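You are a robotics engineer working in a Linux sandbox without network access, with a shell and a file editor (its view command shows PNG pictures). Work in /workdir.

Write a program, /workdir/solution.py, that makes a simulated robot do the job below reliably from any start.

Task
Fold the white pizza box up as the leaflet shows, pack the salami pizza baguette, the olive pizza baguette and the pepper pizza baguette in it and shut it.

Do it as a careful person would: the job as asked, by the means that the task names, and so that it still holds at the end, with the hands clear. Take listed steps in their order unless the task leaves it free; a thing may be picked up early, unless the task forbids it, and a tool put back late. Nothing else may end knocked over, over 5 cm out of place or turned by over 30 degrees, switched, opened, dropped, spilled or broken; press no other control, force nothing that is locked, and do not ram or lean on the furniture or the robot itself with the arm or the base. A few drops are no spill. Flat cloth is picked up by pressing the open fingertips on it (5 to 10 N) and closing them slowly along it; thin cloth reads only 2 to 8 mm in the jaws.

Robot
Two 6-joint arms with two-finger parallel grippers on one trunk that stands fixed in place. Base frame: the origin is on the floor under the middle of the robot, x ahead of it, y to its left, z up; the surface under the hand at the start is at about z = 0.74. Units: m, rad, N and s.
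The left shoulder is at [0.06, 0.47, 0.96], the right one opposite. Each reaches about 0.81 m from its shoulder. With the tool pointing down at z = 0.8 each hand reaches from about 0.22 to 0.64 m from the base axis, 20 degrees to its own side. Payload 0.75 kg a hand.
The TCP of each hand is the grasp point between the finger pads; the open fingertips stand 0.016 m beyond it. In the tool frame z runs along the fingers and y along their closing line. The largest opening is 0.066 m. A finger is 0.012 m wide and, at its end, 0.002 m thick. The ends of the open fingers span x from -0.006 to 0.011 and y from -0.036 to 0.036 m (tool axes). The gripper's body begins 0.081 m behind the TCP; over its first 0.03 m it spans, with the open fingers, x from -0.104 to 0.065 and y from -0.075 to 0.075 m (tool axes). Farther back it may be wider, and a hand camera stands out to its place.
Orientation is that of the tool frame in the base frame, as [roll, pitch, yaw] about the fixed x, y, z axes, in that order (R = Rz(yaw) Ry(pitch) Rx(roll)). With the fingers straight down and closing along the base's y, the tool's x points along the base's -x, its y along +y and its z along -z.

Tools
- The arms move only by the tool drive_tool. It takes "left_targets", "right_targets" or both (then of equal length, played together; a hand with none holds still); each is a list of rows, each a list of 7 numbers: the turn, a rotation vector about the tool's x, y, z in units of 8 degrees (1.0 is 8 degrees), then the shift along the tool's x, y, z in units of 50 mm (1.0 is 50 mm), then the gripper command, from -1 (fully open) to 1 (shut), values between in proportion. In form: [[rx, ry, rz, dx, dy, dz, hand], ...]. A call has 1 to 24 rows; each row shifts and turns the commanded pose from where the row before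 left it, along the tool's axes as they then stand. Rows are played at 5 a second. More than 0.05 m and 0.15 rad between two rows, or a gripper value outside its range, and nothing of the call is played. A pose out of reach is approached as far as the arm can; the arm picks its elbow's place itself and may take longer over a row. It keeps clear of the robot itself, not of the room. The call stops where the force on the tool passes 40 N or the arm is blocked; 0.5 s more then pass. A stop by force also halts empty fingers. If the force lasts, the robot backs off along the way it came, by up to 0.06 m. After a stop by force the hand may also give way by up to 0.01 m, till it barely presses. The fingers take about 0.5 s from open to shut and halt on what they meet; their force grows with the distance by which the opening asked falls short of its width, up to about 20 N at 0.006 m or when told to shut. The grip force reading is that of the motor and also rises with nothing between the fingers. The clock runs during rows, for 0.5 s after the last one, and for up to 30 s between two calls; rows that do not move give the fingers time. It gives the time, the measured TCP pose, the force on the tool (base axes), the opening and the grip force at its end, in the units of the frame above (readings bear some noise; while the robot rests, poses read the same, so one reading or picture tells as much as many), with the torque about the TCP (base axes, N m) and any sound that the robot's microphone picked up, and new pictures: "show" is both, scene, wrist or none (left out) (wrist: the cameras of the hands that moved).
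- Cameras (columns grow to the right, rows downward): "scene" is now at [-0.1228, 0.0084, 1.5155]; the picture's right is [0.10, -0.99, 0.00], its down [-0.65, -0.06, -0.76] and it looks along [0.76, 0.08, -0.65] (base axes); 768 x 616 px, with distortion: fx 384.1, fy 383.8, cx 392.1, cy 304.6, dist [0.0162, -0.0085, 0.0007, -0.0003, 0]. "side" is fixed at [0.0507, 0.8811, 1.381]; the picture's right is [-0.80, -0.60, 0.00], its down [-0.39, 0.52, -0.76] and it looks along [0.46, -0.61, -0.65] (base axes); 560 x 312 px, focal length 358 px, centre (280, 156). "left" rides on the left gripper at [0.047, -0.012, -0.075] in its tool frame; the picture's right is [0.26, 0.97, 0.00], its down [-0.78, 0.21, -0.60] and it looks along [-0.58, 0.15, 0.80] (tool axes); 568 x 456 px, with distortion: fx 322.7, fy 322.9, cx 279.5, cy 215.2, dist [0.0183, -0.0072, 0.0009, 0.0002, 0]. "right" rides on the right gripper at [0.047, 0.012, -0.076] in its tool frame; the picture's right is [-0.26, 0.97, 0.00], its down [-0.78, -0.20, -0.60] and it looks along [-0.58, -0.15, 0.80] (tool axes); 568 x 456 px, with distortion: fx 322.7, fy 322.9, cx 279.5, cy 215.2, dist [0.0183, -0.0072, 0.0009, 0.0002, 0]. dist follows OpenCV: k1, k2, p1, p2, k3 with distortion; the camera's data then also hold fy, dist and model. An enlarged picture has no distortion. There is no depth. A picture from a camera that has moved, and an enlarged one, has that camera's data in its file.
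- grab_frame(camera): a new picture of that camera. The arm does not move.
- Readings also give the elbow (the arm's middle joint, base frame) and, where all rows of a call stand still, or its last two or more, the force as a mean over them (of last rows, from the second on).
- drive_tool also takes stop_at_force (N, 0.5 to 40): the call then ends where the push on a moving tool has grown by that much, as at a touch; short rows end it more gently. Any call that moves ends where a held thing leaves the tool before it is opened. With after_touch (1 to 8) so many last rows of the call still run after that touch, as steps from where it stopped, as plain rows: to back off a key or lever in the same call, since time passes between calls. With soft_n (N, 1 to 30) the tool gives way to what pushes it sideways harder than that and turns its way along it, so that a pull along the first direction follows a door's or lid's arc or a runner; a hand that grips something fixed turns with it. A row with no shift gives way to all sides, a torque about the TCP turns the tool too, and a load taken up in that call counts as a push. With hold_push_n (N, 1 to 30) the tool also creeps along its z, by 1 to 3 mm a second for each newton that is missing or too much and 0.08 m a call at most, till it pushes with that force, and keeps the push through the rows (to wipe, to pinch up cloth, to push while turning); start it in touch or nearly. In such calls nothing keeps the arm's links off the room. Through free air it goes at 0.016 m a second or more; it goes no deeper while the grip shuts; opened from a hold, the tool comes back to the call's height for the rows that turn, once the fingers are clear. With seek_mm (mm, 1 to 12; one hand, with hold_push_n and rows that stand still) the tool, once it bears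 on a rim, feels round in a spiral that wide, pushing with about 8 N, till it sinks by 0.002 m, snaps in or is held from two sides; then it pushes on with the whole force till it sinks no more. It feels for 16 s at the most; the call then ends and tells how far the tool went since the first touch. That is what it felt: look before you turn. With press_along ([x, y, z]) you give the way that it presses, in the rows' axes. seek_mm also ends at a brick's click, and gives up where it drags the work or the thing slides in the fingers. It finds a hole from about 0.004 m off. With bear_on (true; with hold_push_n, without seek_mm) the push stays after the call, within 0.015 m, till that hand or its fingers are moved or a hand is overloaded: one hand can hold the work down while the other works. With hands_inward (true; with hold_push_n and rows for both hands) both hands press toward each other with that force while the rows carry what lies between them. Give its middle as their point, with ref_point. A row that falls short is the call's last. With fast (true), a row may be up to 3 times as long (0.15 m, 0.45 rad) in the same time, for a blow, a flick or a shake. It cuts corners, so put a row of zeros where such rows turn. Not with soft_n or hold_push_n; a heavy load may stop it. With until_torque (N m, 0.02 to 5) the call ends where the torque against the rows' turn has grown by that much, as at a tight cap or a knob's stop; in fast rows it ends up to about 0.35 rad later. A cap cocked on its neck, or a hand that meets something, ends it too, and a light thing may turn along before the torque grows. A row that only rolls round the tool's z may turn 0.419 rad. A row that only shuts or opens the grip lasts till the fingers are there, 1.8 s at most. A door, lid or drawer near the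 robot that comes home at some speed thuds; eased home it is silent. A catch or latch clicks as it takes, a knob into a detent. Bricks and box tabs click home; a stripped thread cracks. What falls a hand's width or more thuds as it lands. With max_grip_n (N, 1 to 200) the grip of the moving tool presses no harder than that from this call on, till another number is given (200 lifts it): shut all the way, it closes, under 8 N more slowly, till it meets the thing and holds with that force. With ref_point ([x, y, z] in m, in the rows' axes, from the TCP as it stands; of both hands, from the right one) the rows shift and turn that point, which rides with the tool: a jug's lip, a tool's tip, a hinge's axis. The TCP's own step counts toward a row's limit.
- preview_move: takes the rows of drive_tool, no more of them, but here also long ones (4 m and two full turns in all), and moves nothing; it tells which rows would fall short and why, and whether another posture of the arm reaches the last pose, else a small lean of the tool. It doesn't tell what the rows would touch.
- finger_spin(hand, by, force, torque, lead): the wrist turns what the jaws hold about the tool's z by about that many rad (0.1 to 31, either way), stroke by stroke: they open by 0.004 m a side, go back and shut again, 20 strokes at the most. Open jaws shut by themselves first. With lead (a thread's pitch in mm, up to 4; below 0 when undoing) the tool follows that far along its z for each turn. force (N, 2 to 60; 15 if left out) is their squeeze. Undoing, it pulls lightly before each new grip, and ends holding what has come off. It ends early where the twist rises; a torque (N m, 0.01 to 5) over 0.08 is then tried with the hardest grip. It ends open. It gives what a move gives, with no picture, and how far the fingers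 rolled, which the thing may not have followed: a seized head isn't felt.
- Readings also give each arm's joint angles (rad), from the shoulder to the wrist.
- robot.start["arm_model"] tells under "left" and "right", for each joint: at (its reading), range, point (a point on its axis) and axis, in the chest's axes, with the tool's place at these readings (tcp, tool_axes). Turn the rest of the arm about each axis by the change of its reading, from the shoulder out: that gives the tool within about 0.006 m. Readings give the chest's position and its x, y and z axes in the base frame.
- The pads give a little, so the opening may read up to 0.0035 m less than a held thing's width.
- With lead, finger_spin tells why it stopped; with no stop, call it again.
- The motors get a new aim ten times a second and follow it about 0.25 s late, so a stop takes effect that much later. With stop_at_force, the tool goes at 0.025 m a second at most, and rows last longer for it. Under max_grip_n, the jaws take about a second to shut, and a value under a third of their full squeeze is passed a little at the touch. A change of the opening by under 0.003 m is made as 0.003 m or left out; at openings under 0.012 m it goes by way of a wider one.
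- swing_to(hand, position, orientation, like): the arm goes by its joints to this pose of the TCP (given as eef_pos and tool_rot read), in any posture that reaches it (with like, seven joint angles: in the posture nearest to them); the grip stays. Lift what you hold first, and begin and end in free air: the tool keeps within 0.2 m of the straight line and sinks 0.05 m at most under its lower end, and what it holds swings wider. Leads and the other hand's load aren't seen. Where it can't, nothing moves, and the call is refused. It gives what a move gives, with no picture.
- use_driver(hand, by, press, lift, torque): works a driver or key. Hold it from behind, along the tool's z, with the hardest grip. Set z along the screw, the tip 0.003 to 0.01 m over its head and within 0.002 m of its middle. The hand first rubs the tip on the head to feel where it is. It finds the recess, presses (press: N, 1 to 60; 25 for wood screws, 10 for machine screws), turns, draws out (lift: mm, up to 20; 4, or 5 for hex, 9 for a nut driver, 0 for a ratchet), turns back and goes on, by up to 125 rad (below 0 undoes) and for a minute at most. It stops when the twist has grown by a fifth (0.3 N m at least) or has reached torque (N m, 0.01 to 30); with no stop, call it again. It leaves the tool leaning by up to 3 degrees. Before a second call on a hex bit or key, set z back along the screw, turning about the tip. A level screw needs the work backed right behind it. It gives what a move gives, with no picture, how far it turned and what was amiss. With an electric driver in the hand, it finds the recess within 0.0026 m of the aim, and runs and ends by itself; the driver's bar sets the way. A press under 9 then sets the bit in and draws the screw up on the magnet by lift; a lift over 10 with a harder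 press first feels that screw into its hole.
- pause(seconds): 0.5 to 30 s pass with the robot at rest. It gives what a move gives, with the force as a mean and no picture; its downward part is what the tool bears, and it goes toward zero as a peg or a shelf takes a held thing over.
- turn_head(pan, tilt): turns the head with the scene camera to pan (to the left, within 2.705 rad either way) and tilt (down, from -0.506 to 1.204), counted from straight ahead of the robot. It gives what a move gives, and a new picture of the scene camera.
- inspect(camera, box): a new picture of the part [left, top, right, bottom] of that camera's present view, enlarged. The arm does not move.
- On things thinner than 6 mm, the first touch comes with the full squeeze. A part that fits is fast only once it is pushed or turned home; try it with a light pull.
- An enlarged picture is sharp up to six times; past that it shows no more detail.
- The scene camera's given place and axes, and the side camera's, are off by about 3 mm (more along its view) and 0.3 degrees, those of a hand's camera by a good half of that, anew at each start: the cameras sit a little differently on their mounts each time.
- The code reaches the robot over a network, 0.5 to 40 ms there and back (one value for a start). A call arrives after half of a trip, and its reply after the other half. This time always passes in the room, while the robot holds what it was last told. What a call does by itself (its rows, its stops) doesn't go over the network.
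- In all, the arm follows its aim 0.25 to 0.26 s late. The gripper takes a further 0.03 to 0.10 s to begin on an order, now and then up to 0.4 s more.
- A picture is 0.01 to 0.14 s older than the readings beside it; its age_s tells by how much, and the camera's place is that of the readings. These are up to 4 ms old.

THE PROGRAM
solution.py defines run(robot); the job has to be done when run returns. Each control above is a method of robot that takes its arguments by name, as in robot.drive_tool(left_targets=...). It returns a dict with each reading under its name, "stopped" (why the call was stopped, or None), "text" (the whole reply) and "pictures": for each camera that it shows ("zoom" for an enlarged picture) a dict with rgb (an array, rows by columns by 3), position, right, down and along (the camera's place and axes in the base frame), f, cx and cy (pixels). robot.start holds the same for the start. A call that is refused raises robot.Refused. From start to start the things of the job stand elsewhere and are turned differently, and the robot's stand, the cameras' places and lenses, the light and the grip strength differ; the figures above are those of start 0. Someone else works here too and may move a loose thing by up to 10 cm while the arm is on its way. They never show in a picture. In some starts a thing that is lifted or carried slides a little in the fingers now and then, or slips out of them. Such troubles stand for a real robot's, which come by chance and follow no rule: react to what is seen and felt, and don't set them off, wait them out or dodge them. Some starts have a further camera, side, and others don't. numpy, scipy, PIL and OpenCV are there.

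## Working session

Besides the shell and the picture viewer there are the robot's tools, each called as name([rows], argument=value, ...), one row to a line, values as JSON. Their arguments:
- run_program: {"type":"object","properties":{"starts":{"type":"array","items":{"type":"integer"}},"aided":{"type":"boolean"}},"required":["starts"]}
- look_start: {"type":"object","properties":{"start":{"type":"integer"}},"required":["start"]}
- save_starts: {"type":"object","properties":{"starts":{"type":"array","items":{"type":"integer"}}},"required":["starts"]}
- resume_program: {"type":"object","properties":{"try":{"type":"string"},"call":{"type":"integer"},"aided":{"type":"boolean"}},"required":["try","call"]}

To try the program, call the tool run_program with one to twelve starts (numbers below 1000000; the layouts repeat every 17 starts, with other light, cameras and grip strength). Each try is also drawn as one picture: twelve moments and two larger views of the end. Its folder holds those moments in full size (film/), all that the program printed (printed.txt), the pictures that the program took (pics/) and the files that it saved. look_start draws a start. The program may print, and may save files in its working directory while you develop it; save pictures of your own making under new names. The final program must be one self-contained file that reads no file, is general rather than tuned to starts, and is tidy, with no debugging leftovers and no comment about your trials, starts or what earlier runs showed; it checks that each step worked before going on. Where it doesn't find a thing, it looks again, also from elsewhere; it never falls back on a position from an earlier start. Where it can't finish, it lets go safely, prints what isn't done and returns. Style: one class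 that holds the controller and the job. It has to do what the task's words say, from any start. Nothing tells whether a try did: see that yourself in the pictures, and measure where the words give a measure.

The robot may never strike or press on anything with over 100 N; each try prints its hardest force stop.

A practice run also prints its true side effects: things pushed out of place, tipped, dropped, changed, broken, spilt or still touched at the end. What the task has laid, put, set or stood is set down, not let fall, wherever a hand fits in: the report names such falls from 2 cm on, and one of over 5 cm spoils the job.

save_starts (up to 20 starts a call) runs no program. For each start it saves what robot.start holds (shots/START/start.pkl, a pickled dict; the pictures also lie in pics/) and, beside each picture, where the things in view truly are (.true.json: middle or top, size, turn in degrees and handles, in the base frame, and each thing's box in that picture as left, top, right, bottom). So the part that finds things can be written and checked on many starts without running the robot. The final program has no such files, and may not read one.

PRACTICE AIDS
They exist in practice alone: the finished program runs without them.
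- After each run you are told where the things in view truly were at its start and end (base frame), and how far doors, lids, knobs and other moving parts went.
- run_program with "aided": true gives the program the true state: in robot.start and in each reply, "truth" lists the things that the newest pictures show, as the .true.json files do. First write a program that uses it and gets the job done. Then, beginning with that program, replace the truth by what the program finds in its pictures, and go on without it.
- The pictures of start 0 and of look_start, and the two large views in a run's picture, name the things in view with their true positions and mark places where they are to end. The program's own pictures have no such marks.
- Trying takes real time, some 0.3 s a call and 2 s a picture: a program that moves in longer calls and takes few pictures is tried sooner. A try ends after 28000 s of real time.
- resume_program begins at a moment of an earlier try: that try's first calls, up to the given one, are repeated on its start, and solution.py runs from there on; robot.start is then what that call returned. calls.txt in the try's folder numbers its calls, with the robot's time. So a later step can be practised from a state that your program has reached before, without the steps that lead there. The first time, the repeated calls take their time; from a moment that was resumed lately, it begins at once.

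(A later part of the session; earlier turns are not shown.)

```bash
cd /workdir && cat src/d_fold.py src/e_pack.py
```

```text
    # ---- Holding and bending card ----

    def on_panel(self, panel, spot, angles=None):
        """Where a spot (x, y, z) of the flat drawing is at these hinge angles, and the panel's turn."""
        turn, shift = panel_frames({**self.angles(), **(angles or {})})[panel]
        return shift + turn @ spot, turn

    def grip_on(self, panel, spot, way, angles=None, flipped=True):
        """The pose that pinches a panel. Spot and the fingers' heading are those of the flat drawing."""
        point, turn = self.on_panel(panel, vec(*spot, 0), angles)
        return point, turn @ Rz(way) @ LEVEL @ Rz(180 * flipped), 0.0

    def take(self, arm, pose, opening=0.034):
        self.approach(arm, (*pose[:2], opening))
        self.set_jaws(arm, [0.022, 0.013, 0, 0, 0])
        self.check_pinch(arm)

    def crease(self, arm, pose, start, peak, rest, seconds):
        """Bend a pinched panel far past its place, let the crease set, and ease it back."""
        self.follow(arm, [pose(angle) for angle in steps(start, peak, 4)])
        self.wait(seconds)
        self.check_pinch(arm)
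        self.follow(arm, [pose(angle) for angle in steps(peak, rest, 4)])

    def stands_at(self, place, slack):
        return np.hypot(*(self.state[BOX[:2]] - place)) < slack and abs(self.state[BOX[3]]) < 5 * slack

    def folding_place(self, least=0.402, inset=0.08):
        """A place at the table's edge that both arms reach, with room for the flat blank."""
        return max(least, self.edge + inset), np.clip(0.2, self.free[0] + 0.23, self.free[1] - 0.41)

    # ---- Leaflet, step 2: the side walls ----

    def wall_spot(self):
        """Where along a side wall the left hand works, so that its wrist stays well bent."""
        return np.clip(0.25 - self.state[BOX[1]], -0.075, 0.06)

    def way_to_edge(self):
        """How far the blank has to slide for its near wall to overhang the table's edge."""
        x, y = self.folding_place(0.426, 0.133)
        return vec(x - 0.1065 - self.to_room((-0.1065, self.wall_spot(), 0))[0], y - self.state[BOX[1]], 0)

    def drag_blank(self):
        arm, point = self.left, vec(-0.02, 0.085, 0.011)
        self.approach(arm, (point, self.facing(arm, point, 0), 0.06))
        way = self.way_to_edge()
        self.drag(arm, way, 8)
        self.state[BOX[:3]] += way
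        self.clear_view(arm, {})

    def tip_blank(self):
        """The left hand pins the far wall down while the right one tips the blank up about it."""
        self.restore_blank()
        wall, hinge = self.angle("near side") + 3, vec(0.1065, 0, CARD / 2)

        def pose(rise):
            for way in range(52, 53 + int(rise / 2)):
                angles = {"near side": wall - 0.7 * rise}
                point, tool, _ = self.grip_on("near side", (-0.1245, -0.128), way, angles)
                point, tool = hinge + Ry(rise) @ (point - hinge), Ry(rise) @ tool
                if self.reaches(self.right, point, tool):
                    break
            return point, tool, 0.0

        self.take(self.right, pose(0), 0.04)
        self.approach(self.left, (vec(0.118, 0.04, 0.011), DOWN, 0.0))
        self.press_down(self.left, 12, bear_on=True)
        self.follow(self.right, [pose(rise) for rise in np.r_[steps(0, 52, 2.5), steps(52, 27, 2.5)]])
        self.regain(self.left)
        self.shift(self.left, (0.02, 0, 0.06))
        self.follow(self.right, [pose(rise) for rise in steps(27, 0, 2.5)])
        self.let_go(self.right)
        self.park(self.right)
        self.clear_view(self.left, {"far side": 16, "near side": 82})

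    def at_foot(self, side, y, lean, width, opening, lift=0.0):
        """One fingertip on the bottom at a wall's foot, the other one this far beyond it."""
        sense = SIDES[side]
        tool = Ry(-sense * lean) @ JAWS_X
        return (*by_finger(-sense, vec(sense * 0.1, y, 0.008 + lift), tool, width)[:2], opening)

    def raise_side(self, side):
        """With one finger pressed on the bottom, the other draws a wall's edge in.

        A low wall is wedged in the jaws and rolled up with the hand; it springs back by half.
        A steeper one stands up between them and can be creased.
        """
        arm, wall = self.left, f"{side} side"
        if side == "far":
            self.restore_blank()
            self.attempt("lift the far wall off the table", lambda: self.angle(wall) > 9, self.tip_blank)
        elif self.angle(wall) < 24:
            self.attempt("bring the blank to the table's edge",
                         lambda: (np.abs(self.way_to_edge()) < (0.007, 0.02, 1)).all(), self.drag_blank)
        y, low = self.wall_spot(), self.angle(wall) < 24
        lean, force, grip = (ROLL[side][0], 6, 8) if low else (0, 10, 200)
        span = 0.004 + WALL * cosd(self.angle(wall) - lean) if low else 0.015
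        pose = partial(self.at_foot, side, y, lean)
        self.approach(arm, pose(0.06, 0.06), pose(0.06, 0.06, 0.065))
        self.press_down(arm, force)
        squeeze = [pose(max(opening, span), opening) for opening in steps(0.06, max(span - 0.008, 0.013), 0.004)]
        self.follow(arm, squeeze + squeeze[-1:] * 2, hold_push_n=force, max_grip_n=grip, may_stop=True)
        if self.width(arm) > 0.022:
            self.roll_wall(side, y, lean)
        else:
            self.crease_wall(side, y)

    def roll_wall(self, side, y, first):
        arm, wall, last = self.left, f"{side} side", ROLL[side][1]
        pose, width = partial(self.at_foot, side, y), self.width(arm)
        self.follow(arm, [pose(lean, width, arm.opening) for lean in steps(first, last, 2.4)],
                    hold_push_n=6, may_stop=True)
        self.press_down(arm, 6, bear_on=True, may_stop=True)
        self.wait(20)
        self.follow(arm, [pose(last - 17, width, OPEN, 0.01)], max_grip_n=200)
        self.regain(arm)
        self.follow(arm, [pose(0, width, OPEN, 0.06)])
        self.clear_view(arm, {wall: 0.58 * (self.angle(wall) + last - first)})

    def crease_wall(self, side, y):
        arm, wall, sense = self.left, f"{side} side", SIDES[side]

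        def bent(angle):
            pose = self.grip_on(wall, (sense * 0.113, y), 90 + 90 * sense, {wall: angle}, sense > 0)
            return moved(pose, (0, 0, 0.002))

        self.regain(arm)
        self.follow(arm, [bent(90)] * 4, may_stop=True)
        self.check_pinch(arm)
        if not self.stands_at(self.folding_place(), 0.01):
            self.carry(self.folding_place(), [arm], [bent(90)])
        self.crease(arm, bent, 90, 144, 86, 30)
        self.let_go(arm, back=0.075)
        self.clear_view(arm, {wall: 84})

    # ---- Step 3: the ears ----

    def near_wall_grip(self, angle):
        return self.grip_on("near side", (-0.132, 0.035), -20, {"near side": angle})

    def restore_blank(self):
        """Bring the half-folded blank back to where it is worked on, if it has strayed."""
        if not self.stands_at(self.folding_place(), 0.025):
            pose = self.near_wall_grip(self.angle("near side") + 1)
            self.take(self.left, pose)
            self.carry(self.folding_place(), [self.left], [pose])
            self.let_go(self.left)
            self.clear_view(self.left, {})

    def fold_back_ear(self, side):
        ear, wall, sense = f"{side} back ear", f"{side} side", SIDES[side]

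        def pose(angle):
            return self.grip_on(ear, (sense * 0.1335, 0.149), 90 + 90 * sense, {ear: angle, wall: 85})

        self.take(self.left, pose(self.angle(ear)), 0.03)
        self.crease(self.left, pose, self.angle(ear), 150, 84, 20)
        self.let_go(self.left, 0.024)
        self.clear_view(self.left, {ear: 82, wall: 84})

    def fold_front_ear(self, side):
        """Sweep an ear in with the shut fingers, as the wrist can't turn that far here."""
        arm, ear, sense = self.left, f"{side} front ear", SIDES[side]

        def pose(angle, lift=0.0, off=0.009):
            point = self.on_panel(ear, vec(sense * 0.156, -0.1433, -off), {ear: angle})[0]
            point[2] = 0.05 + lift
            farthest = point + 0.02 * unit(point - self.to_box(SHOULDER[arm.name]))
            tool = self.leaning(arm, farthest, Rx(-27) @ JAWS_X_FLIPPED)
            return point + 0.02 * tool[:, 2], tool, 0.0

        start = self.angle(ear)
        self.approach(arm, pose(start, 0, 0.018), pose(start, 0.05, 0.018))
        self.follow(arm, [pose(angle) for angle in steps(start, 133, 9)])
        self.wait(20)
        self.follow(arm, [pose(angle) for angle in steps(133, 60, 10)] + [pose(60, 0.05)])
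        self.clear_view(arm, {ear: 88, f"{side} side": 84})

    def open_ears(self):
        return [(side, end) for end in ("back", "front") for side in SIDES
                if self.angle(f"{side} {end} ear") < 72]

    def fold_ears(self):
        self.restore_blank()
        point = vec(0, -0.19, 0.011)
        pose = point, self.facing(self.right, point, 36), 0.04
        self.approach(self.right, pose, moved(pose, (0, 0, 0.06)))
        self.press_down(self.right, 8, bear_on=True)
        for side, end in self.open_ears():
            (self.fold_back_ear if end == "back" else self.fold_front_ear)(side)
        self.lift_off(self.right)
        self.clear_view(self.right, {})

    # ---- Steps 4 to 6: the front wall ----

    def front_fold(self):
        return self.angle("wall top") + self.angle("inner wall")

    def raise_front(self):
        """The left hand holds the near wall while the right one's fingers roll the front up and over."""
        left, right = self.arms
        rise, fold = self.angle("front wall"), self.front_fold()
        curled = rise + fold > 140

        def pushing(rise, fold, out=0.04 if curled else 0.092, off=0.005):
            panel = "front wall" if curled else "inner wall"
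            point = self.on_panel(panel, vec(-0.07, -0.1065 - out, -off), front_angles(rise, fold))[0]
            point[2] = max(point[2], 0.008)
            return point, self.facing(right, point, 38), 0.0

        if rise < 20:
            self.restore_blank()
        y = self.folding_place()[1]
        place = self.folding_place(0.375 + np.clip(y - 0.1, 0, 0.027))[0], np.clip(0.19, y - 0.09, y)
        held = self.near_wall_grip(self.angle("near side") + 1)
        self.take(left, held, 0.03)
        if rise < 20:
            beside = moved(pushing(0, 0, 0.095), (0, -0.032, 0.008))
            self.approach(right, moved(beside, (0, 0, 0.018)), moved(beside, (0, 0, 0.06)))
            self.shift(left, (0.009, 0, 0.06), stride=0.01)
            self.follow(right, [beside, pushing(0, 0, 0.095)], stride=0.008)
        else:
            self.carry(place, [left], [held])
            self.approach(right, pushing(rise, fold, off=0.018))
        held = moved(self.near_wall_grip(92), (0, 0, -0.002))
        self.follow(left, [held], stride=0.01)
        rises = steps(max(rise, 5), 90, 4)
        self.carry(place, self.arms, [held, [pushing(angle, fold) for angle in rises]], 1 - cosd(rises))
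        if not curled:
            self.follow(right, [pushing(90, angle, 0.083) for angle in (fold, *steps(fold, 120, 8))])
        point = self.hand(right)[0]
        away = heading(point - self.to_box(SHOULDER["right"]))
        self.follow(right, [(point, self.leaning(right, point, Rz(away + turn) @ Ry(-lean) @ DOWN), 0.0)
                            for turn, lean in ((0, 25), (-30, 45))])
        self.let_go(left, 0.03, 0.07)
        squared = {f"{side} {part}": 90 for side in SIDES for part in ("side", "front ear")}
        self.expect({**front_angles(87, 115), **squared})
        self.unseen -= set(FRONT[1:])
        self.clear_view(left, {})
        if self.angle("front wall") < 75:
            raise RuntimeError("the front wall has fallen back")

    def lock_front(self):
        """The left hand straddles the front, squeezes the inner wall down and rocks it while the
        right one presses on top, till the tabs click."""
        self.raise_front()
        (left, right), x = self.arms, 0.045
        pitch = next((pitch for pitch in range(0, 30, 3)
                      if self.reaches(left, vec(x, -0.108, 0.01), Rx(3) @ Ry(-pitch) @ DOWN)), 30)

        def pose(fold, lift=0.0, gap=0.004):
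            point = self.on_panel("inner wall", vec(x, -0.2036, -0.0025), front_angles(90, fold))[0]
            return by_finger(1, point + (0, 0, lift), Rx(-3) @ Ry(-pitch) @ DOWN, point[1] + 0.108 + gap)

        self.approach(left, pose(105, 0.025, 0.011), pose(105, 0.06, 0.011))
        self.follow(left, [pose(105, 0, 0.011)] + [pose(fold) for fold in (110, 114, 118)], stride=0.008)
        slant = self.hand(right)[1]
        self.follow(right, [(vec(-0.085, -0.125, 0.085), slant, 0.006)])
        self.heard = ""
        self.follow(left, [pose(fold, -0.003) for fold in steps(118, 136, 5)], may_stop=True)
        self.check_place(left, 0.018, "the fingers have landed on the front wall")
        self.follow(left, [pose(fold, -0.004, 0.002) for fold in (*steps(136, 160, 5), 160, 160)]
                    + [(*pose(fold, 0, 0)[:2], 0.0) for fold in (165, 170, 175, 180, 180, 180)]
                    + [(*pose(180, lift, 0)[:2], 0.0) for lift in (0.002, 0.004, 0.006, 0.008, 0.008)],
                    may_stop=True)
        top = vec(-0.07, self.hand(left, self.joints(left))[0][1], 0.061) - 0.006 * slant[:, 0]
        self.arrive(right, (top, slant, 0.006))
        self.shift(right, (0, 0, -0.028), stride=0.005, may_stop=True)
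        for number, roll in enumerate((-10, 3) * 6):
            tool = Rx(roll) @ Ry(-pitch) @ DOWN
            point = by_finger(-1, vec(x, -0.108, 0.013), tool, self.width(left))[0]
            self.follow(left, [(point, tool, 0.0)] * 3, stride=0.002, may_stop=True)
            if roll > 0 and self.heard.count("click") >= 2:
                break
        self.shift(right, (0, 0, 0.06), stride=0.012)
        self.expect(front_angles(90, 180) if "click" in self.heard else front_angles(50, 115))
        self.park(right)
        self.let_go(left, 0.04, 0.07)
        self.clear_view(left, {})

    def front_is_locked(self):
        return self.angle("front wall") > 82 and self.front_fold() > 150

    # ---- Steps 7 and 8: the lid, its wings and its flap ----

    def hold_box(self, place, slack=0.012):
        """Pinch the near wall with the right hand, bring the box to a place and hold it down."""
        arm = self.right
        if not self.holds(arm):
            self.take(arm, self.grip_on("near side", (-0.133, -0.045), 47, {"near side": 90}), 0.03)
            self.shift(arm, HOLD_DOWN)
        self.look()
        if not self.stands_at(place, slack):
            self.shift(arm, -HOLD_DOWN)
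            self.carry(place, [arm], [self.hand(arm)])
            self.shift(arm, HOLD_DOWN)
            self.look()

    def release_box(self):
        if self.holds(self.right):
            self.let_go(self.right, back=0.075)
            self.clear_view(self.right, {})

    def lid_place(self):
        return max(0.41, self.edge + 0.09), np.clip(0.17, self.free[0] + 0.125, self.free[1] - 0.33)
< truncated lines 306-372 >
...def pose(angle):
            share = np.clip((angle - start) / 50, 0, 1)
            return self.flap_grip(0.02, back + (42 - back) * share, lid + (13 - lid) * share, angle)

        self.take(self.left, pose(start), 0.04)
        self.crease(self.left, pose, start, 145, 95, 40)
        self.let_go(self.left, 0.03, 0.05)
        self.clear_view(self.left, {"back wall": 42, "lid": 16, "flap": 83})

    # ---- Packing ----

    def from_room(self, point, tool, opening):
        return self.to_box(point), self.box_frame()[1].T @ tool, opening

    def baguette_grip(self, arm, point, yaw, pitch):
        """The open jaws round a baguette's middle, leaning along it toward the shoulder."""
        along = Rz(yaw)[:, 0] * np.sign(Rz(yaw)[:, 0] @ (point - SHOULDER[arm.name]))
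        tip = point + (0, 0, TRAY_FLOOR + 0.0025 + 0.004 * sind(pitch))
        return self.from_room(tip, Rz(heading(along)) @ Ry(-pitch) @ DOWN, OPEN)

    def slot_grip(self, arm, kind, pitch, box):
        turn = rotmat((0, 0, box[3]))
        slot = box[:3] + turn @ vec(SLOTS[kind], 0.007 * SENSE[arm.name], CARD - TRAY_FLOOR)
        return self.baguette_grip(arm, slot, heading(turn[:, 1]), min(pitch, 26))

    def packing_way(self, kind, point, yaw, box):
        """The arm and the least pitch with which one grip takes a baguette to its slot, if any."""
        for pitch, arm in product((0, 10, 18, 26, 35), self.arms):
            if pitch > 26 and arm is self.left and box[1] - point[1] < 0.238:
                continue
            poses = self.baguette_grip(arm, point, yaw, pitch), self.slot_grip(arm, kind, pitch, box)
            if all(self.reaches(arm, *moved(pose, (0, 0, lift))[:2]) for pose in poses for lift in (0, LIFT)):
                return arm, pitch
        return None

    def arrange(self, food):
        """Move the box, and the tray as little as will do, till each baguette can go to its slot."""
        room = self.tray[0][0] - self.edge - 0.06 if self.tray else 0
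        shifts = product(np.linspace(0, -max(room, 0), 13), np.linspace(0, 0.12 * bool(self.tray), 13), [0])
        for shift, gap in product(sorted(map(np.array, shifts), key=np.linalg.norm), (0.122, 0.142)):
            box = vec(max(0.378, self.edge + 0.075), self.free[0] + shift[1] + gap, self.state[BOX[2]], 0)
            if box[1] < min(self.free[1] - 0.3, 0.26) and all(
                    self.packing_way(kind, point + (shift + (slack, 0, 0)) * self.on_tray(point), yaw,
                                     box + (slack, 0, 0, 0))
                    for kind, (point, yaw) in food.items() for slack in (0, 0.008)):
                if not self.stands_at(box[:2], 0.006):
                    self.hold_box(box[:2], 0.006)
                    self.release_box()
                if shift.any():
                    self.drag_tray(shift)
                return
        raise RuntimeError("a baguette is out of reach")

    def on_tray(self, point):
        return bool(self.tray) and outside(((point - self.tray[0]) @ Rz(self.tray[1]))[:2], TRAY) < 0

    def drag_tray(self, shift):
        """Slide the tray by two fingertips that press on a free strip of its floor."""
        food = self.find_food()
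        if not self.tray:
            raise RuntimeError("the tray can't be made out")
        middle, yaw = self.tray
        strips = [middle + Rz(yaw) @ vec(along, 0, 0) for along in np.arange(-0.07, 0, 0.002)]
        strip = max(strips[::-1], key=lambda p: min([0.04] + [
            outside(((p - point) @ Rz(turn))[:2], SAUCE) for point, turn in food.values()]))
        for pitch, arm in product((0, 8, 16, 24), self.arms[::-1]):
            poses = [self.from_room(strip + way + (0, 0, 0.012), Rz(yaw) @ Ry(-pitch) @ DOWN, 0.06)
                     for way in (0, shift)]
            if all(self.reaches(arm, *pose[:2]) for pose in poses):
                break
        hover = moved(poses[0], (0, 0, 0.07))
        self.travel(arm, self.solve(arm, *hover[:2]), hover[2])
        view = self.hand_view(arm)
        for point, turn in food.values():
            if outside(((strip - point) @ Rz(turn))[:2], SAUCE) < 0.03:
                self.sight_baguette(view, point, turn)
        self.arrive(arm, moved(poses[0], (0, 0, 0.02)))
        self.follow(arm, poses[:1], stride=0.006)
        self.drag(arm, shift, 9)
        self.park(arm)
        self.find_food()
        self.tray_moved = self.tray_moved + (self.tray[0] - middle if self.tray else shift)

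    def sight_baguette(self, view, point, yaw, height=SAUCE_HEIGHT):
        """Place a baguette exactly by a hand's camera."""
        matches = self.outlines(view, view.sauce, SAUCE, point, 0.03, yaw + np.arange(-12, 13), height, 0.001)
        if not matches or matches[0][0] < 0.2:
            raise RuntimeError("the baguette isn't where it was")
        return matches[0][1:]

    def grasp_baguette(self, arm, point, yaw, pitch):
        hover = moved(self.baguette_grip(arm, point, yaw, pitch), (0, 0, LIFT))
        self.travel(arm, self.solve(arm, *hover[:2]), OPEN)
        pose = self.baguette_grip(arm, *self.sight_baguette(self.hand_view(arm), point, yaw), pitch)
        self.arrive(arm, moved(pose, (0, 0, 0.028)))
        self.follow(arm, [pose], stride=0.006)
        for _ in range(3):
            self.set_jaws(arm, [0] * 8, max_grip_n=4.5)
            if self.width(arm) < 0.052:
                break
            self.shift(arm, (0, 0, 0.002))
        self.follow(arm, [(*moved(self.hand(arm), (0, 0, LIFT))[:2], 0.0)], stride=0.012)
        self.check_load(arm)

    def check_load(self, arm):
        if not 0.036 < self.width(arm) < 0.054:
            raise RuntimeError("the baguette isn't in the hand")

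    def pack(self, kind):
        """Take one baguette from the tray and set it down in its slot."""
        self.placed.discard(kind)
        self.look()
        food = self.find_food()
        wanted = {name: food[name] for name in SLOTS if name in food and name not in self.placed}
        if kind not in wanted:
            raise RuntimeError(f"the {kind} baguette is not to be seen")
        if not all(self.packing_way(name, *at, self.state[BOX]) for name, at in wanted.items()):
            self.arrange(wanted)
            wanted = self.find_food()
        way = kind in wanted and self.packing_way(kind, *wanted[kind], self.state[BOX])
        if not way:
            raise RuntimeError(f"the {kind} baguette is out of reach")
        arm, pitch = way
        self.grasp_baguette(arm, *wanted[kind], pitch)
        for _ in range(2):
            slot = (*self.slot_grip(arm, kind, pitch, self.state[BOX])[:2], 0.0)
            self.follow(arm, [moved(slot, (0, 0, LIFT))], stride=0.015)
            self.look()
        self.arrive(arm, moved(slot, (0, 0, 0.03)))
        self.check_load(arm)
        self.follow(arm, [slot], stride=0.005)
        if kind == "olive":
            self.shift(arm, (0.019, 0, 0), stride=0.004, may_stop=True)
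        self.set_jaws(arm, [0.058] * 4, max_grip_n=200)
        self.placed.add(kind)
        self.shift(arm, (0, 0, LIFT), stride=0.012)
        self.clear_view(arm, {})

    def is_packed(self, kind):
        food = self.find_food() if kind in self.placed else {}
        return kind in food and np.abs(self.to_box(food[kind][0])[:2]).max() < 0.085

    # ---- Step 9: shutting ----

    def behind_lid(self, back, lid, out=0.09, off=0.005):
        """The left hand's shut fingers on the outside of the lid, this far out from its hinge."""
        point = self.on_panel("lid", vec(0, 0.1559 + out, -off), {"back wall": back, "lid": lid})[0]
        slope = back + lid
        tool = Rx(min(slope - 132, -22 - 0.6 * np.clip(slope - 135, 0, 25))) @ Ry(-15) @ DOWN
        return point, self.leaning(self.left, point, tool), 0.0

    def push_lid(self, first, last, out):
        self.follow(self.left, [self.behind_lid(90, lid, out) for lid in steps(first, last, 3)])
        self.check_place(self.left, 0.011, "the lid catches")

    def lower_lid(self):
        """Push the lid over while the right hand holds the near wall, leaned out for the wing to enter."""
        left, right = self.arms
        self.attempt("fold the flap in", lambda: self.angle("flap") > 70, self.fold_flap)
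        self.hold_box((self.edge + 0.125, np.clip(self.free[1] - 0.5, self.free[0] + 0.125, self.lid_place()[1])))
        back, lid = self.angle("back wall"), self.angle("lid")
        self.approach(left, self.behind_lid(back, lid, 0.15, 0.025), self.behind_lid(back, lid, 0.18, 0.055))
        self.follow(left, [self.behind_lid(back + (90 - back) * share, lid + (25 - lid) * share, 0.15 - 0.06 * share)
                           for share in steps(0, 1, 0.08)])
        point, tool, _ = self.hand(right)
        self.follow(right, [(point - (0.002, 0, 0), Ry(-5) @ tool, 0.0)] * 4, max_grip_n=10)
        self.push_lid(25, 38, 0.09)
        self.let_go(right, 0.024, 0.09)

    def shut_lid(self):
        """The left hand pushes the lid down; the right one backs the box and tucks the flap in."""
        left, right = self.arms

        def at_front(y, z):
            return vec(-0.02, y, z), Rx(40) @ JAWS_X_FLIPPED, 0.0

        if self.lid_slope() < 128:
            self.lower_lid()
            self.follow(right, [at_front(-0.135, 0.08), at_front(-0.13, 0.04)])
            self.arrive(right, at_front(-0.114, 0.035))
        else:
            self.approach(right, at_front(-0.114, 0.035), at_front(-0.14, 0.06))
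            self.approach(left, self.behind_lid(90, 38, 0.09, 0.015))
        for first, last in ((38, 45), (45, 51), (51, 57)):
            self.push_lid(first, last, 0.09)
        self.follow(left, [self.behind_lid(90, 57 + k, 0.09 + 0.008 * k) for k in range(1, 11)])
        self.follow(right, [at_front(-0.125, 0.04)])
        self.arrive(right, at_front(-0.125, 0.07))
        self.push_lid(67, 76, 0.17)
        self.follow(right, [at_front(-0.092, 0.07)], stride=0.005)
        self.push_lid(76, 84, 0.17)
        self.follow(right, [at_front(-0.125, 0.07), at_front(-0.125, 0.04)])
        self.follow(left, [self.behind_lid(90, lid, 0.17) for lid in steps(84, 93, 2)])
        self.expect(dict.fromkeys(carried_by("back wall"), 90))
        self.wait(10)
        self.shift(left, (0, 0, 0.06), stride=0.01)
        self.shift(right, (0, -0.02, 0.06))
        self.park(right)
        self.wait(10)
        self.clear_view(left, {})

    def is_shut(self):
        return self.lid_slope() > 174 and self.angle("flap") > 45

    # ---- The job ----

    def survey(self):
        """Find the box and the table, and learn the arms' errors from views of the flat blank."""
        for arm in self.arms:
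            self.park(arm)
        self.find_box()
        self.measure_table(self.zoom_on(self.card_points(), 0.2))
        self.find_food()
        views = {"left": [((-0.05, 0.26, 0.11), Rx(-45) @ Ry(-22) @ DOWN), ((0.06, 0.1, 0.09), Ry(-45) @ JAWS_X),
                          ((-0.08, 0.08, 0.08), Ry(40) @ JAWS_X), ((0, -0.08, 0.08), JAWS_X_FLIPPED)],
                 "right": [((-0.05, -0.2, 0.15), Rz(60) @ Ry(-38) @ DOWN),
                           ((-0.06, -0.12, 0.08), Rx(27) @ JAWS_X_FLIPPED)]}
        for arm in self.arms:
            for point, tool in views[arm.name]:
                q = self.solve(arm, vec(*point), self.leaning(arm, vec(*point), tool))
                if within(q, JOINT_EASE) and self.gaps(arm, [(q, OPEN)])[0] > 0.025:
                    self.travel(arm, q, OPEN)
                    self.look(arm)
            self.park(arm)
        self.surveyed = True

    def withdraw(self, arm):
        """Set down a baguette if one is held, open the jaws and draw the hand back."""
        self.regain(arm)
        loaded = arm.opening == 0 and self.width(arm) > 0.03
        if loaded:
            drop = max(self.hand(arm)[0][2] - 0.007, 0)
            self.shift(arm, (0, 0, -drop), stride=0.004, stop_at_force=6, may_stop=True)
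        opening = 0.06 if loaded else min(OPEN, self.width(arm) + 0.018)
        self.set_jaws(arm, [opening] * 3, max_grip_n=200, may_stop=True)
        self.follow(arm, [self.backed(arm, self.hand(arm), 0.07)], stride=0.012, may_stop=True)

    def back_off(self):
        """Let go of everything, park the arms and look at the box anew."""
        for arm in self.arms:
            if np.abs(arm.aim - PARKED).max() > 0.1:
                with suppress(RuntimeError):
                    self.withdraw(arm)
        self.unseen.update(HINGE)
        for arm in self.arms:
            self.park(arm)
        self.find_box()

    def attempt(self, aim, done, step):
        """Repeat a step until a look shows it done, backing off whenever it misses."""
        for _ in range(TRIES):
            if done():
                return
            try:
                step()
            except RuntimeError as miss:
                print(f"Trying to {aim}: {miss}.")
                self.back_off()
        if not done():
            raise RuntimeError(f"could not {aim}")

    def plan(self):
        """What is to be done in order: its name, how to tell that it is done, and how to do it."""
        def stands(hinge, least):
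            return lambda: self.angle(hinge) > least

        return [
            ("survey the table", lambda: self.surveyed, self.survey),
            ("raise the near side wall", stands("near side", 72), partial(self.raise_side, "near")),
            ("raise the far side wall", stands("far side", 80), partial(self.raise_side, "far")),
            ("set the near side wall upright", stands("near side", 80), partial(self.raise_side, "near")),
            ("fold the ears in", lambda: not self.open_ears(), self.fold_ears),
            ("lock the front wall", self.front_is_locked, self.lock_front),
            ("raise the lid", lambda: self.lid_slope() > 45, self.raise_lid),
            ("fold the near wing in", stands("near wing", 81.5), partial(self.fold_wing, "near")),
            ("fold the far wing in", stands("far wing", 81.5), partial(self.fold_wing, "far")),
            ("fold the flap in", stands("flap", 74), self.fold_flap),
            ("let go of the box", lambda: not self.holds(self.right), self.release_box),
            *[(f"pack the {kind} baguette", partial(self.is_packed, kind), partial(self.pack, kind))
              for kind in SLOTS],
            ("put the tray back", lambda: np.linalg.norm(self.tray_moved) < 0.02,
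             lambda: self.drag_tray(-self.tray_moved)),
            ("shut the lid", self.is_shut, self.shut_lid),
        ]

    def run(self):
        plan = self.plan()
        for number, step in enumerate(plan):
            try:
                self.attempt(*step)
            except RuntimeError as failure:
                print(f"Stopped: {failure}. Not done: {', '.join(aim for aim, *_ in plan[number:])}.")
                return
        print("The box is folded, packed and shut.")


def run(robot):
    BoxPacker(robot).run()
```

```bash
cd /workdir && cat dry2.py; cat wrap.py; cat dev.json
```

```text
"""dry run of job.py on a perfect robot: python3 dry2.py layouts..."""
import sys,pickle,json,glob,traceback,collections
from job import *
import job,boxm
np.set_printoptions(precision=0,suppress=True,linewidth=190)
EDGE={0:.34,7:.335,13:.34}
class Dry(BoxPacker):
    def __init__(s,i):
        st=pickle.load(open('/workdir/shots/%d/start.pkl'%i,'rb'));s.i=i;s.init=True
        T={t['name']:t for f in glob.glob('/workdir/shots/%s/pics/*.true.json'%i) for t in (lambda j:j if isinstance(j,list) else j['things'])(json.load(open(f)))}
        super().__init__(SimpleNamespace(start=st));s.init=False
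        c,B=boxm.true_box(T);s.state[BOX]=(*c,np.radians(heading(B[:,0])))
        t=T.get('baking tray',{'centre':[.543,-.168],'yaw':90});s.tray0=[vec(*t['centre'][:2],.74),t['yaw']%180-90];s.food={}
        for k,n in enumerate(SLOTS):
            t=T.get(n+' pizza baguette',{'centre':[.463+.08*k,-.168],'yaw':90});s.food[n]=(vec(*t['centre'][:2],.74),t['yaw']%180)
        s.worst={};s.notes=[];s.rows=0
        for a in s.arms: a.pinched=False
    def note(s,k,v,limit):
        st=[f.name for f in traceback.extract_stack() if f.filename.endswith('job.py') and f.name not in('run','attempt','<lambda>','follow','shift','set_jaws','arrive','crease','approach','take','press_down','hold_open_box','clear_view','let_go','pinch')]
        k=('/'.join(st[-2:] if st[-1] in('travel','carry') else st[-1:]),k)
        if v<limit: s.worst[k]=min(s.worst.get(k,9e9),v)
    def joints(s,a): return super().joints(a) if s.init else a.aim
    def call(s,*a,**k): return {}
    def regain(s,a): a.adrift=False
    def width(s,a): return 0.047 if a.opening==0 and getattr(s,'loaded',0) else (0.002 if a.pinched else 0) if a.opening==0 else a.opening
    def check_pinch(s,a): a.pinched=True
    def let_go(s,a,*x,**k): a.pinched=False;super().let_go(a,*x,**k)
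    def play(s,arms,courses,**k):
        s.heard='click click'
        for n,ts in enumerate(zip(*courses)):
            s.rows+=1
            for a,(q,w) in zip(arms,ts):
                j=np.degrees(np.abs(q-a.aim)).max();s.note(a.name[0]+' jump',-j,-22)
                a.aim=q;a.opening=w
                m=np.degrees(np.minimum(q-JOINT_RANGE[0],JOINT_RANGE[1]-q));m[2]-=14;m[4]-=4*(q[4]<1);s.note('%s q%d'%(a.name[0],m.argmin()),m.min(),2.5)
            if n%2 and n<len(courses[0])-1: continue
            B=[s.body(a,a.aim,a.opening) for a in s.arms]
            s.note('hands',cKDTree(B[0]).query(B[1],distance_upper_bound=.03)[0].min()*1000,20)
            for a in arms: s.note(a.name[0]+' room',s.room_gap(B[a is s.right][2*len(FINGER):])*1000,10)
        return True
    def look(s,arm=None): s.unseen.clear()
    def find_box(s): pass
    def zoom_on(s,*a): pass
    def hand_view(s,a): pass
    def measure_table(s,v):
        s.edge=EDGE.get(s.i,.293);s.find_food();s.free=s.free[0],max(s.free[0]+0.70,s.card_points()[:,1].max()+0.015)
    def find_food(s):
        s.tray=list(s.tray0);s.free=s.tray[0][1]+np.abs(Rz(s.tray[1])[1,:2])@TRAY[:2],s.free[1]
        return dict(s.food)
    def sight_baguette(s,v,p,y,h=0): return p,y
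    def drag_tray(s,shift):
        def pd(*a,**k):
            s.food={k:(p+shift*s.on_tray(p),y) for k,(p,y) in s.food.items()};s.tray0[0]=s.tray0[0]+shift
        s.press_down=pd;super().drag_tray(shift);del s.press_down;s.notes.append('tray %s'%(shift[:2]*1000))
    def grasp_baguette(s,a,p,y,pitch): s.loaded=1;s.notes.append('%s%d'%(a.name[0],pitch));super().grasp_baguette(a,p,y,pitch)
    def pack(s,kind): super().pack(kind);s.loaded=0;s.food[kind]=(s.to_room((SLOTS[kind],0,0)),90)
    def carry(s,place,*a,**k): s.notes.append('%s'%(np.array(place)*1000));super().carry(place,*a,**k)
    def travel(s,a,q,w,**k):
        try: super().travel(a,q,w,**k)
        except RuntimeError:
            s.notes.append('\n   from %s gap %.0f to %s gap %.0f room %.0f'%(np.degrees(a.aim),s.gaps(a,[(a.aim,w)])[0]*1000,np.degrees(q),s.gaps(a,[(q,w)])[0]*1000,s.room_gap(s.body(a,q,w))*1000));raise
    def back_off(s): raise SystemError(traceback.format_exc().split('\n')[-12:])
def one(i):
    s=Dry(i);err=''
    try: s.run()
    except SystemError as e: err='FAIL '+' < '.join(l.split(' in ')[-1] for l in e.args[0] if ' in ' in l)
    return 'L%d rows %d %s %s\n   %s'%(i,s.rows,' '.join(s.notes),err,'; '.join('%s %s %.0f'%(*k,v) for k,v in s.worst.items()))
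if __name__=='__main__':
    from multiprocessing import Pool
    for r in Pool(2).map(one,[int(a) for a in sys.argv[1:]] or range(17),1): print(r)
"""dev wrapper round job.py: logs against the truth, checkpoints for resume_program"""
import json,glob,pickle,traceback,time,os
from job import *
import job,boxm
np.set_printoptions(precision=1,suppress=True,linewidth=190)
CFG=json.load(open('/workdir/dev.json'))
TN=lambda h:'white pizza box '+h.replace('near wing','left lid wing').replace('far wing','right lid wing').replace('near','left').replace('far','right').replace('flap','lid flap')
SH=dict(zip(HINGE,'NS FS NB FB NF FF FW WT IW BW LID NW FWi FL'.split()))
TRACE='''drag survey drag_blank raise_side roll_wall tip_blank crease_wall lower_lid take restore_blank fold_back_ear fold_front_ear fold_ears raise_front lock_front hold_box release_box raise_lid
fold_wing fold_flap arrange drag_tray grasp_baguette pack shut_lid push_lid back_off approach pinch carry crease let_go press_down park regain find_box'''.split()
def short(a):
    if isinstance(a,SimpleNamespace): return getattr(a,'name','view')
    if isinstance(a,(str,int)): return str(a)
    if isinstance(a,float): return '%.3g'%a
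    if isinstance(a,tuple) and len(a)==3 and isinstance(a[0],np.ndarray): return str((a[0]*1000).round())
    if isinstance(a,(tuple,np.ndarray)) and len(a) in(2,3) and np.isscalar(a[0]): return str((np.array(a)*1000).round())
    return ''
class Dev(BoxPacker):
    def __init__(s,robot):
        s.f=open('log.txt','w');s.n=0;s.T={};s.depth=0;s.rec=[];s.first=0;s.adepth=0
        super().__init__(robot);s.see(robot.start) if 0 else s.note(robot.start)
    def log(s,*a): print('%4d %5.0f'%(s.n,s.reading['time_s']),' '*s.depth,*a,file=s.f,flush=True)
    def note(s,r):
        if r.get('truth'):
            s.now={t['name']:t for t in r['truth']};s.T.update(s.now)
    def call(s,control,**k):
        s.n+=1
        try: r=super().call(control,**k)
        except RuntimeError: s.n-=CFG.get('refused_uncounted',0);raise
        s.note(r)
        extra=[l for l in r['text'].split('\n') if l and not l.startswith(('left_','right_','time_s','chest','head pan','left joints','right joints','stops so'))]
        if control in('drive_tool','swing_to') and (extra or r.get('stopped')): s.log('  text:',r.get('stopped'),str(extra)[:300])
        return r
    def play(s,arms,courses,*a,**k):
        try: return super().play(arms,courses,*a,**k)
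        finally:
            for arm in arms:
                p,R,_=s.hand(arm,s.joints(arm));P,Q,w=s.hand(arm)
                s.rec.append(dict(kind='lag',n=s.n,arm=arm.name,aim=arm.aim.copy(),sent=arm.sent.copy(),way=arm.way.copy(),q=s.joints(arm),by=[f.name for f in traceback.extract_stack()][-8:-1],adrift=arm.adrift,z=p[2]))
                s.log('  .',arm.name[0],'%d'%len(courses[0]),'at',(p*1000).round(1),'off',((p-P)*1000).round(1),'%.1f°'%np.degrees(np.linalg.norm(rotvec(R.T@Q))),'w %.1f/%.0f'%(s.width(arm)*1000,w*1000),'F',np.array(s.read(arm,'contact_force')).round(),' '.join(x for x in k if x!='may_stop'))
            if CFG.get('film') and any(f.name in CFG['film'] for f in traceback.extract_stack()) and traceback.extract_stack()[-2].name!='travel':
                s.call('inspect',camera='scene',box=s.dbox());s.log('   film',s.truth_line())
    def dbox(s):
        sc=s.scene;cam=np.array(sc['position']),np.array([sc['right'],sc['down'],sc['along']]).T
        px=project(sc,cam,s.card_points());return np.clip([px.min(0)-25,px.max(0)+25],0,(768,616)).astype(int).ravel().tolist()
    def true_state(s):
        if 'white pizza box' not in getattr(s,'now',{}): return None
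        c,B=boxm.true_box(s.now);return np.r_[c,np.radians(heading(B[:,0]))],{h:s.now[TN(h)]['now'] for h in HINGE if TN(h) in s.now}
    def truth_line(s):
        t=s.true_state()
        if not t: return ''
        return 'true box %s %.1f '%((t[0][:2]*1000).round(),np.degrees(t[0][3]))+' '.join('%s%.0f'%(SH[h],a) for h,a in t[1].items() if abs(a)>2)
    def refine(s,*a):
        r=super().refine(*a);s.share=r[2];return r
    def keep(s,kind,view,*args):
        s.rec.append(dict(kind=kind,n=s.n,thumb=view.picture['rgb'][::40,::40].copy(),pic={k:v for k,v in view.picture.items() if k!='rgb'},arm=view.arm and view.arm.name,reading={k:v for k,v in s.reading.items() if k not in('pictures','truth')},state=s.state.copy(),doubt=s.doubt.copy(),unseen=set(s.unseen),resting=s.resting.copy(),args=args,truth=s.true_state(),things=getattr(s,'now',None),aims=[(a.aim.copy(),a.opening) for a in s.arms]))
    def fit_box(s,view,*a):
        if s.T:
            for h in sorted(s.unseen) if len(s.unseen)<9 else []:
                if TN(h) not in s.now:
                    now=s.now;sc=s.scene;cam=np.array(sc['position']),np.array([sc['right'],sc['down'],sc['along']]).T
                    px=project(sc,cam,s.card_points()[CARD_PANEL==NAMES.index(h)].mean(0));s.call('inspect',camera='scene',box=np.clip([px-28,px+28],0,(768,616)).astype(int).ravel().tolist());s.now={**now,**s.now}
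        s.keep('box',view,*a);t0=time.process_time();before=s.state[BOX].copy();ok=super().fit_box(view,*a);t=s.true_state();A=s.angles();bad=False
        line='LOOK %s %.2f (%.1fs) box %s %.1f'%('ok' if ok else 'FAIL',s.share,time.process_time()-t0,(s.state[BOX[:2]]*1000).round(),np.degrees(s.state[BOX[3]]))
        if t:
            e=s.state[BOX]-t[0];line+=' err %s %.1f |'%((e[:2]*1000).round(1),np.degrees(e[3]))
            line+=' '.join('%s %.0f/%s%s'%(SH[h],A[h],'%.0f'%t[1][h] if h in t[1] else '?','!!' if abs(A[h]-t[1].get(h,A[h]))>7 else '') for h in HINGE if abs(A[h])>3 or abs(t[1].get(h,0))>3)
            if CFG.get('oracle') and (ok or a[0]>0.03):
                for h,v in t[1].items():
                    if abs(A[h]-v)>7: s.state[HINGE[h]]=s.resting[HINGE[h]-ANGLES[0]]=np.radians(v)
                if np.hypot(*e[:2])>0.006 or abs(e[3])>0.03: s.state[BOX]=t[0];line+=' BOX!!'
                ok=True
        else: line+=' |'+' '.join('%s %.0f'%(SH[h],A[h]) for h in HINGE if abs(A[h])>3)
        s.log(line,'unseen %s'%[SH[h] for h in s.unseen] if s.unseen else '');return ok
    def fit_hand(s,view):
        s.keep('hand',view);t0=time.process_time();q=s.joints(view.arm);p=s.hand(view.arm,q)[0];ok=super().fit_hand(view)
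        s.log('HAND %s %s %.2f (%.1fs) tip moved %s'%(view.arm.name,'ok' if ok else 'FAIL',s.share,time.process_time()-t0,((s.hand(view.arm,q)[0]-p)*1000).round(1)),'joints',np.degrees(s.state[ARM[view.arm.name][:6]]).round(1),'base',(s.state[ARM[view.arm.name][6:9]]*1000).round(1));return ok
    def make_view(s,*a): s.view=super().make_view(*a);return s.view
    def measure_table(s,view): s.keep('table',view);super().measure_table(view);s.log('TABLE edge %.3f free %s'%(s.edge,np.round(s.free,3).tolist()))
    def find_food(s):
        food=super().find_food();s.keep('food',s.view,s.free,s.tray);out=[]
        for k,v in [*food.items(),('tray',s.tray)]:
            t=getattr(s,'now',{}).get('baking tray' if k=='tray' else k+' pizza baguette')
            if v: out.append('%s %s %.0f'%(k,(v[0][:2]*1000).round(),v[1])+(' err %s %.0f'%(((v[0][:2]-t['centre'][:2])*1000).round(),(v[1]-t['yaw']+45)%90-45) if t else ''))
        s.log('FOOD',' | '.join(out));return food
    def sight_baguette(s,view,p,y,*a):
        s.keep('sight',view,p,y);r=super().sight_baguette(view,p,y,*a);s.log('SIGHT moved',((r[0]-p)*1000).round(1),r[1]-y);return r
    def attempt(s,aim,done,step):
        names=[p[0] for p in s.plan()];top=s.adepth==0;k=names.index(aim) if top else -1
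        if top and k<s.first: return
        if top and k>CFG.get('until',99): raise SystemExit
        if top and k>s.first: s.checkpoint(k)
        s.adepth+=1;s.log('==' if top else '--',k,aim)
        def logged():
            try: step()
            except RuntimeError as e: s.log('MISS',e,'<',' < '.join(f.name for f in traceback.extract_tb(e.__traceback__)[::-1] if f.name not in('traced','logged','<lambda>')));raise
        try: super().attempt(aim,done,logged)
        finally: s.adepth-=1
    def back_off(s):
        s.misses=getattr(s,'misses',0)+1
        if s.misses>CFG.get('misses',99):
            s.call('inspect',camera='scene',box=s.dbox());s.log('   film',s.truth_line());raise SystemExit
        super().back_off()
    def checkpoint(s,k):
        s.call('pause',seconds=0.5);r=s.reading
        d={n:v for n,v in s.__dict__.items() if n not in('robot','f','reading','rec','view','misses')};d['first']=k
        pickle.dump(d,open('ck_%.1f_%.4f_%.4f.pkl'%(r['time_s'],r['left_eef_pos'][0],r['right_eef_pos'][1]),'wb'));s.log('CHECKPOINT',k,'call',s.n)
    def resume(s):
        r=s.reading;key=lambda f:(lambda t,a,b:abs(t-r['time_s'])/3+abs(a-r['left_eef_pos'][0])*300+abs(b-r['right_eef_pos'][1])*300)(*map(float,f.split('ck_')[1][:-4].split('_')))
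        f=min(glob.glob('/workdir/runs/*/ck_*.pkl'),key=key);s.__dict__.update(pickle.load(open(f,'rb')));s.log('resume',f,key(f))
def tracer(name):
    def traced(s,*a,**k):
        s.log(name,*[x for x in map(short,a) if x]);s.depth+=1
        try: return getattr(base,name)(s,*a,**k)
        finally: s.depth-=1
    return traced
base=Dev
Dev=type('Dev',(base,),{n:tracer(n) for n in TRACE if hasattr(base,n) and n not in('regain','park')})
def run(robot):
    if robot.start['time_s']>0.5: robot.start.setdefault('pictures',{}).setdefault('scene',None)
    s=Dev(robot)
    try:
        if robot.start['time_s']>0.5: s.resume()
        s.run()
    except SystemExit: print('dev stop at call',s.n)
    except Exception: s.log(traceback.format_exc());print('CRASH',traceback.format_exc()[-300:])
    pickle.dump(s.rec,open('rec.pkl','wb'))
{"until":13,"oracle":false,"misses":5,"film":["shut_lid"]}
```

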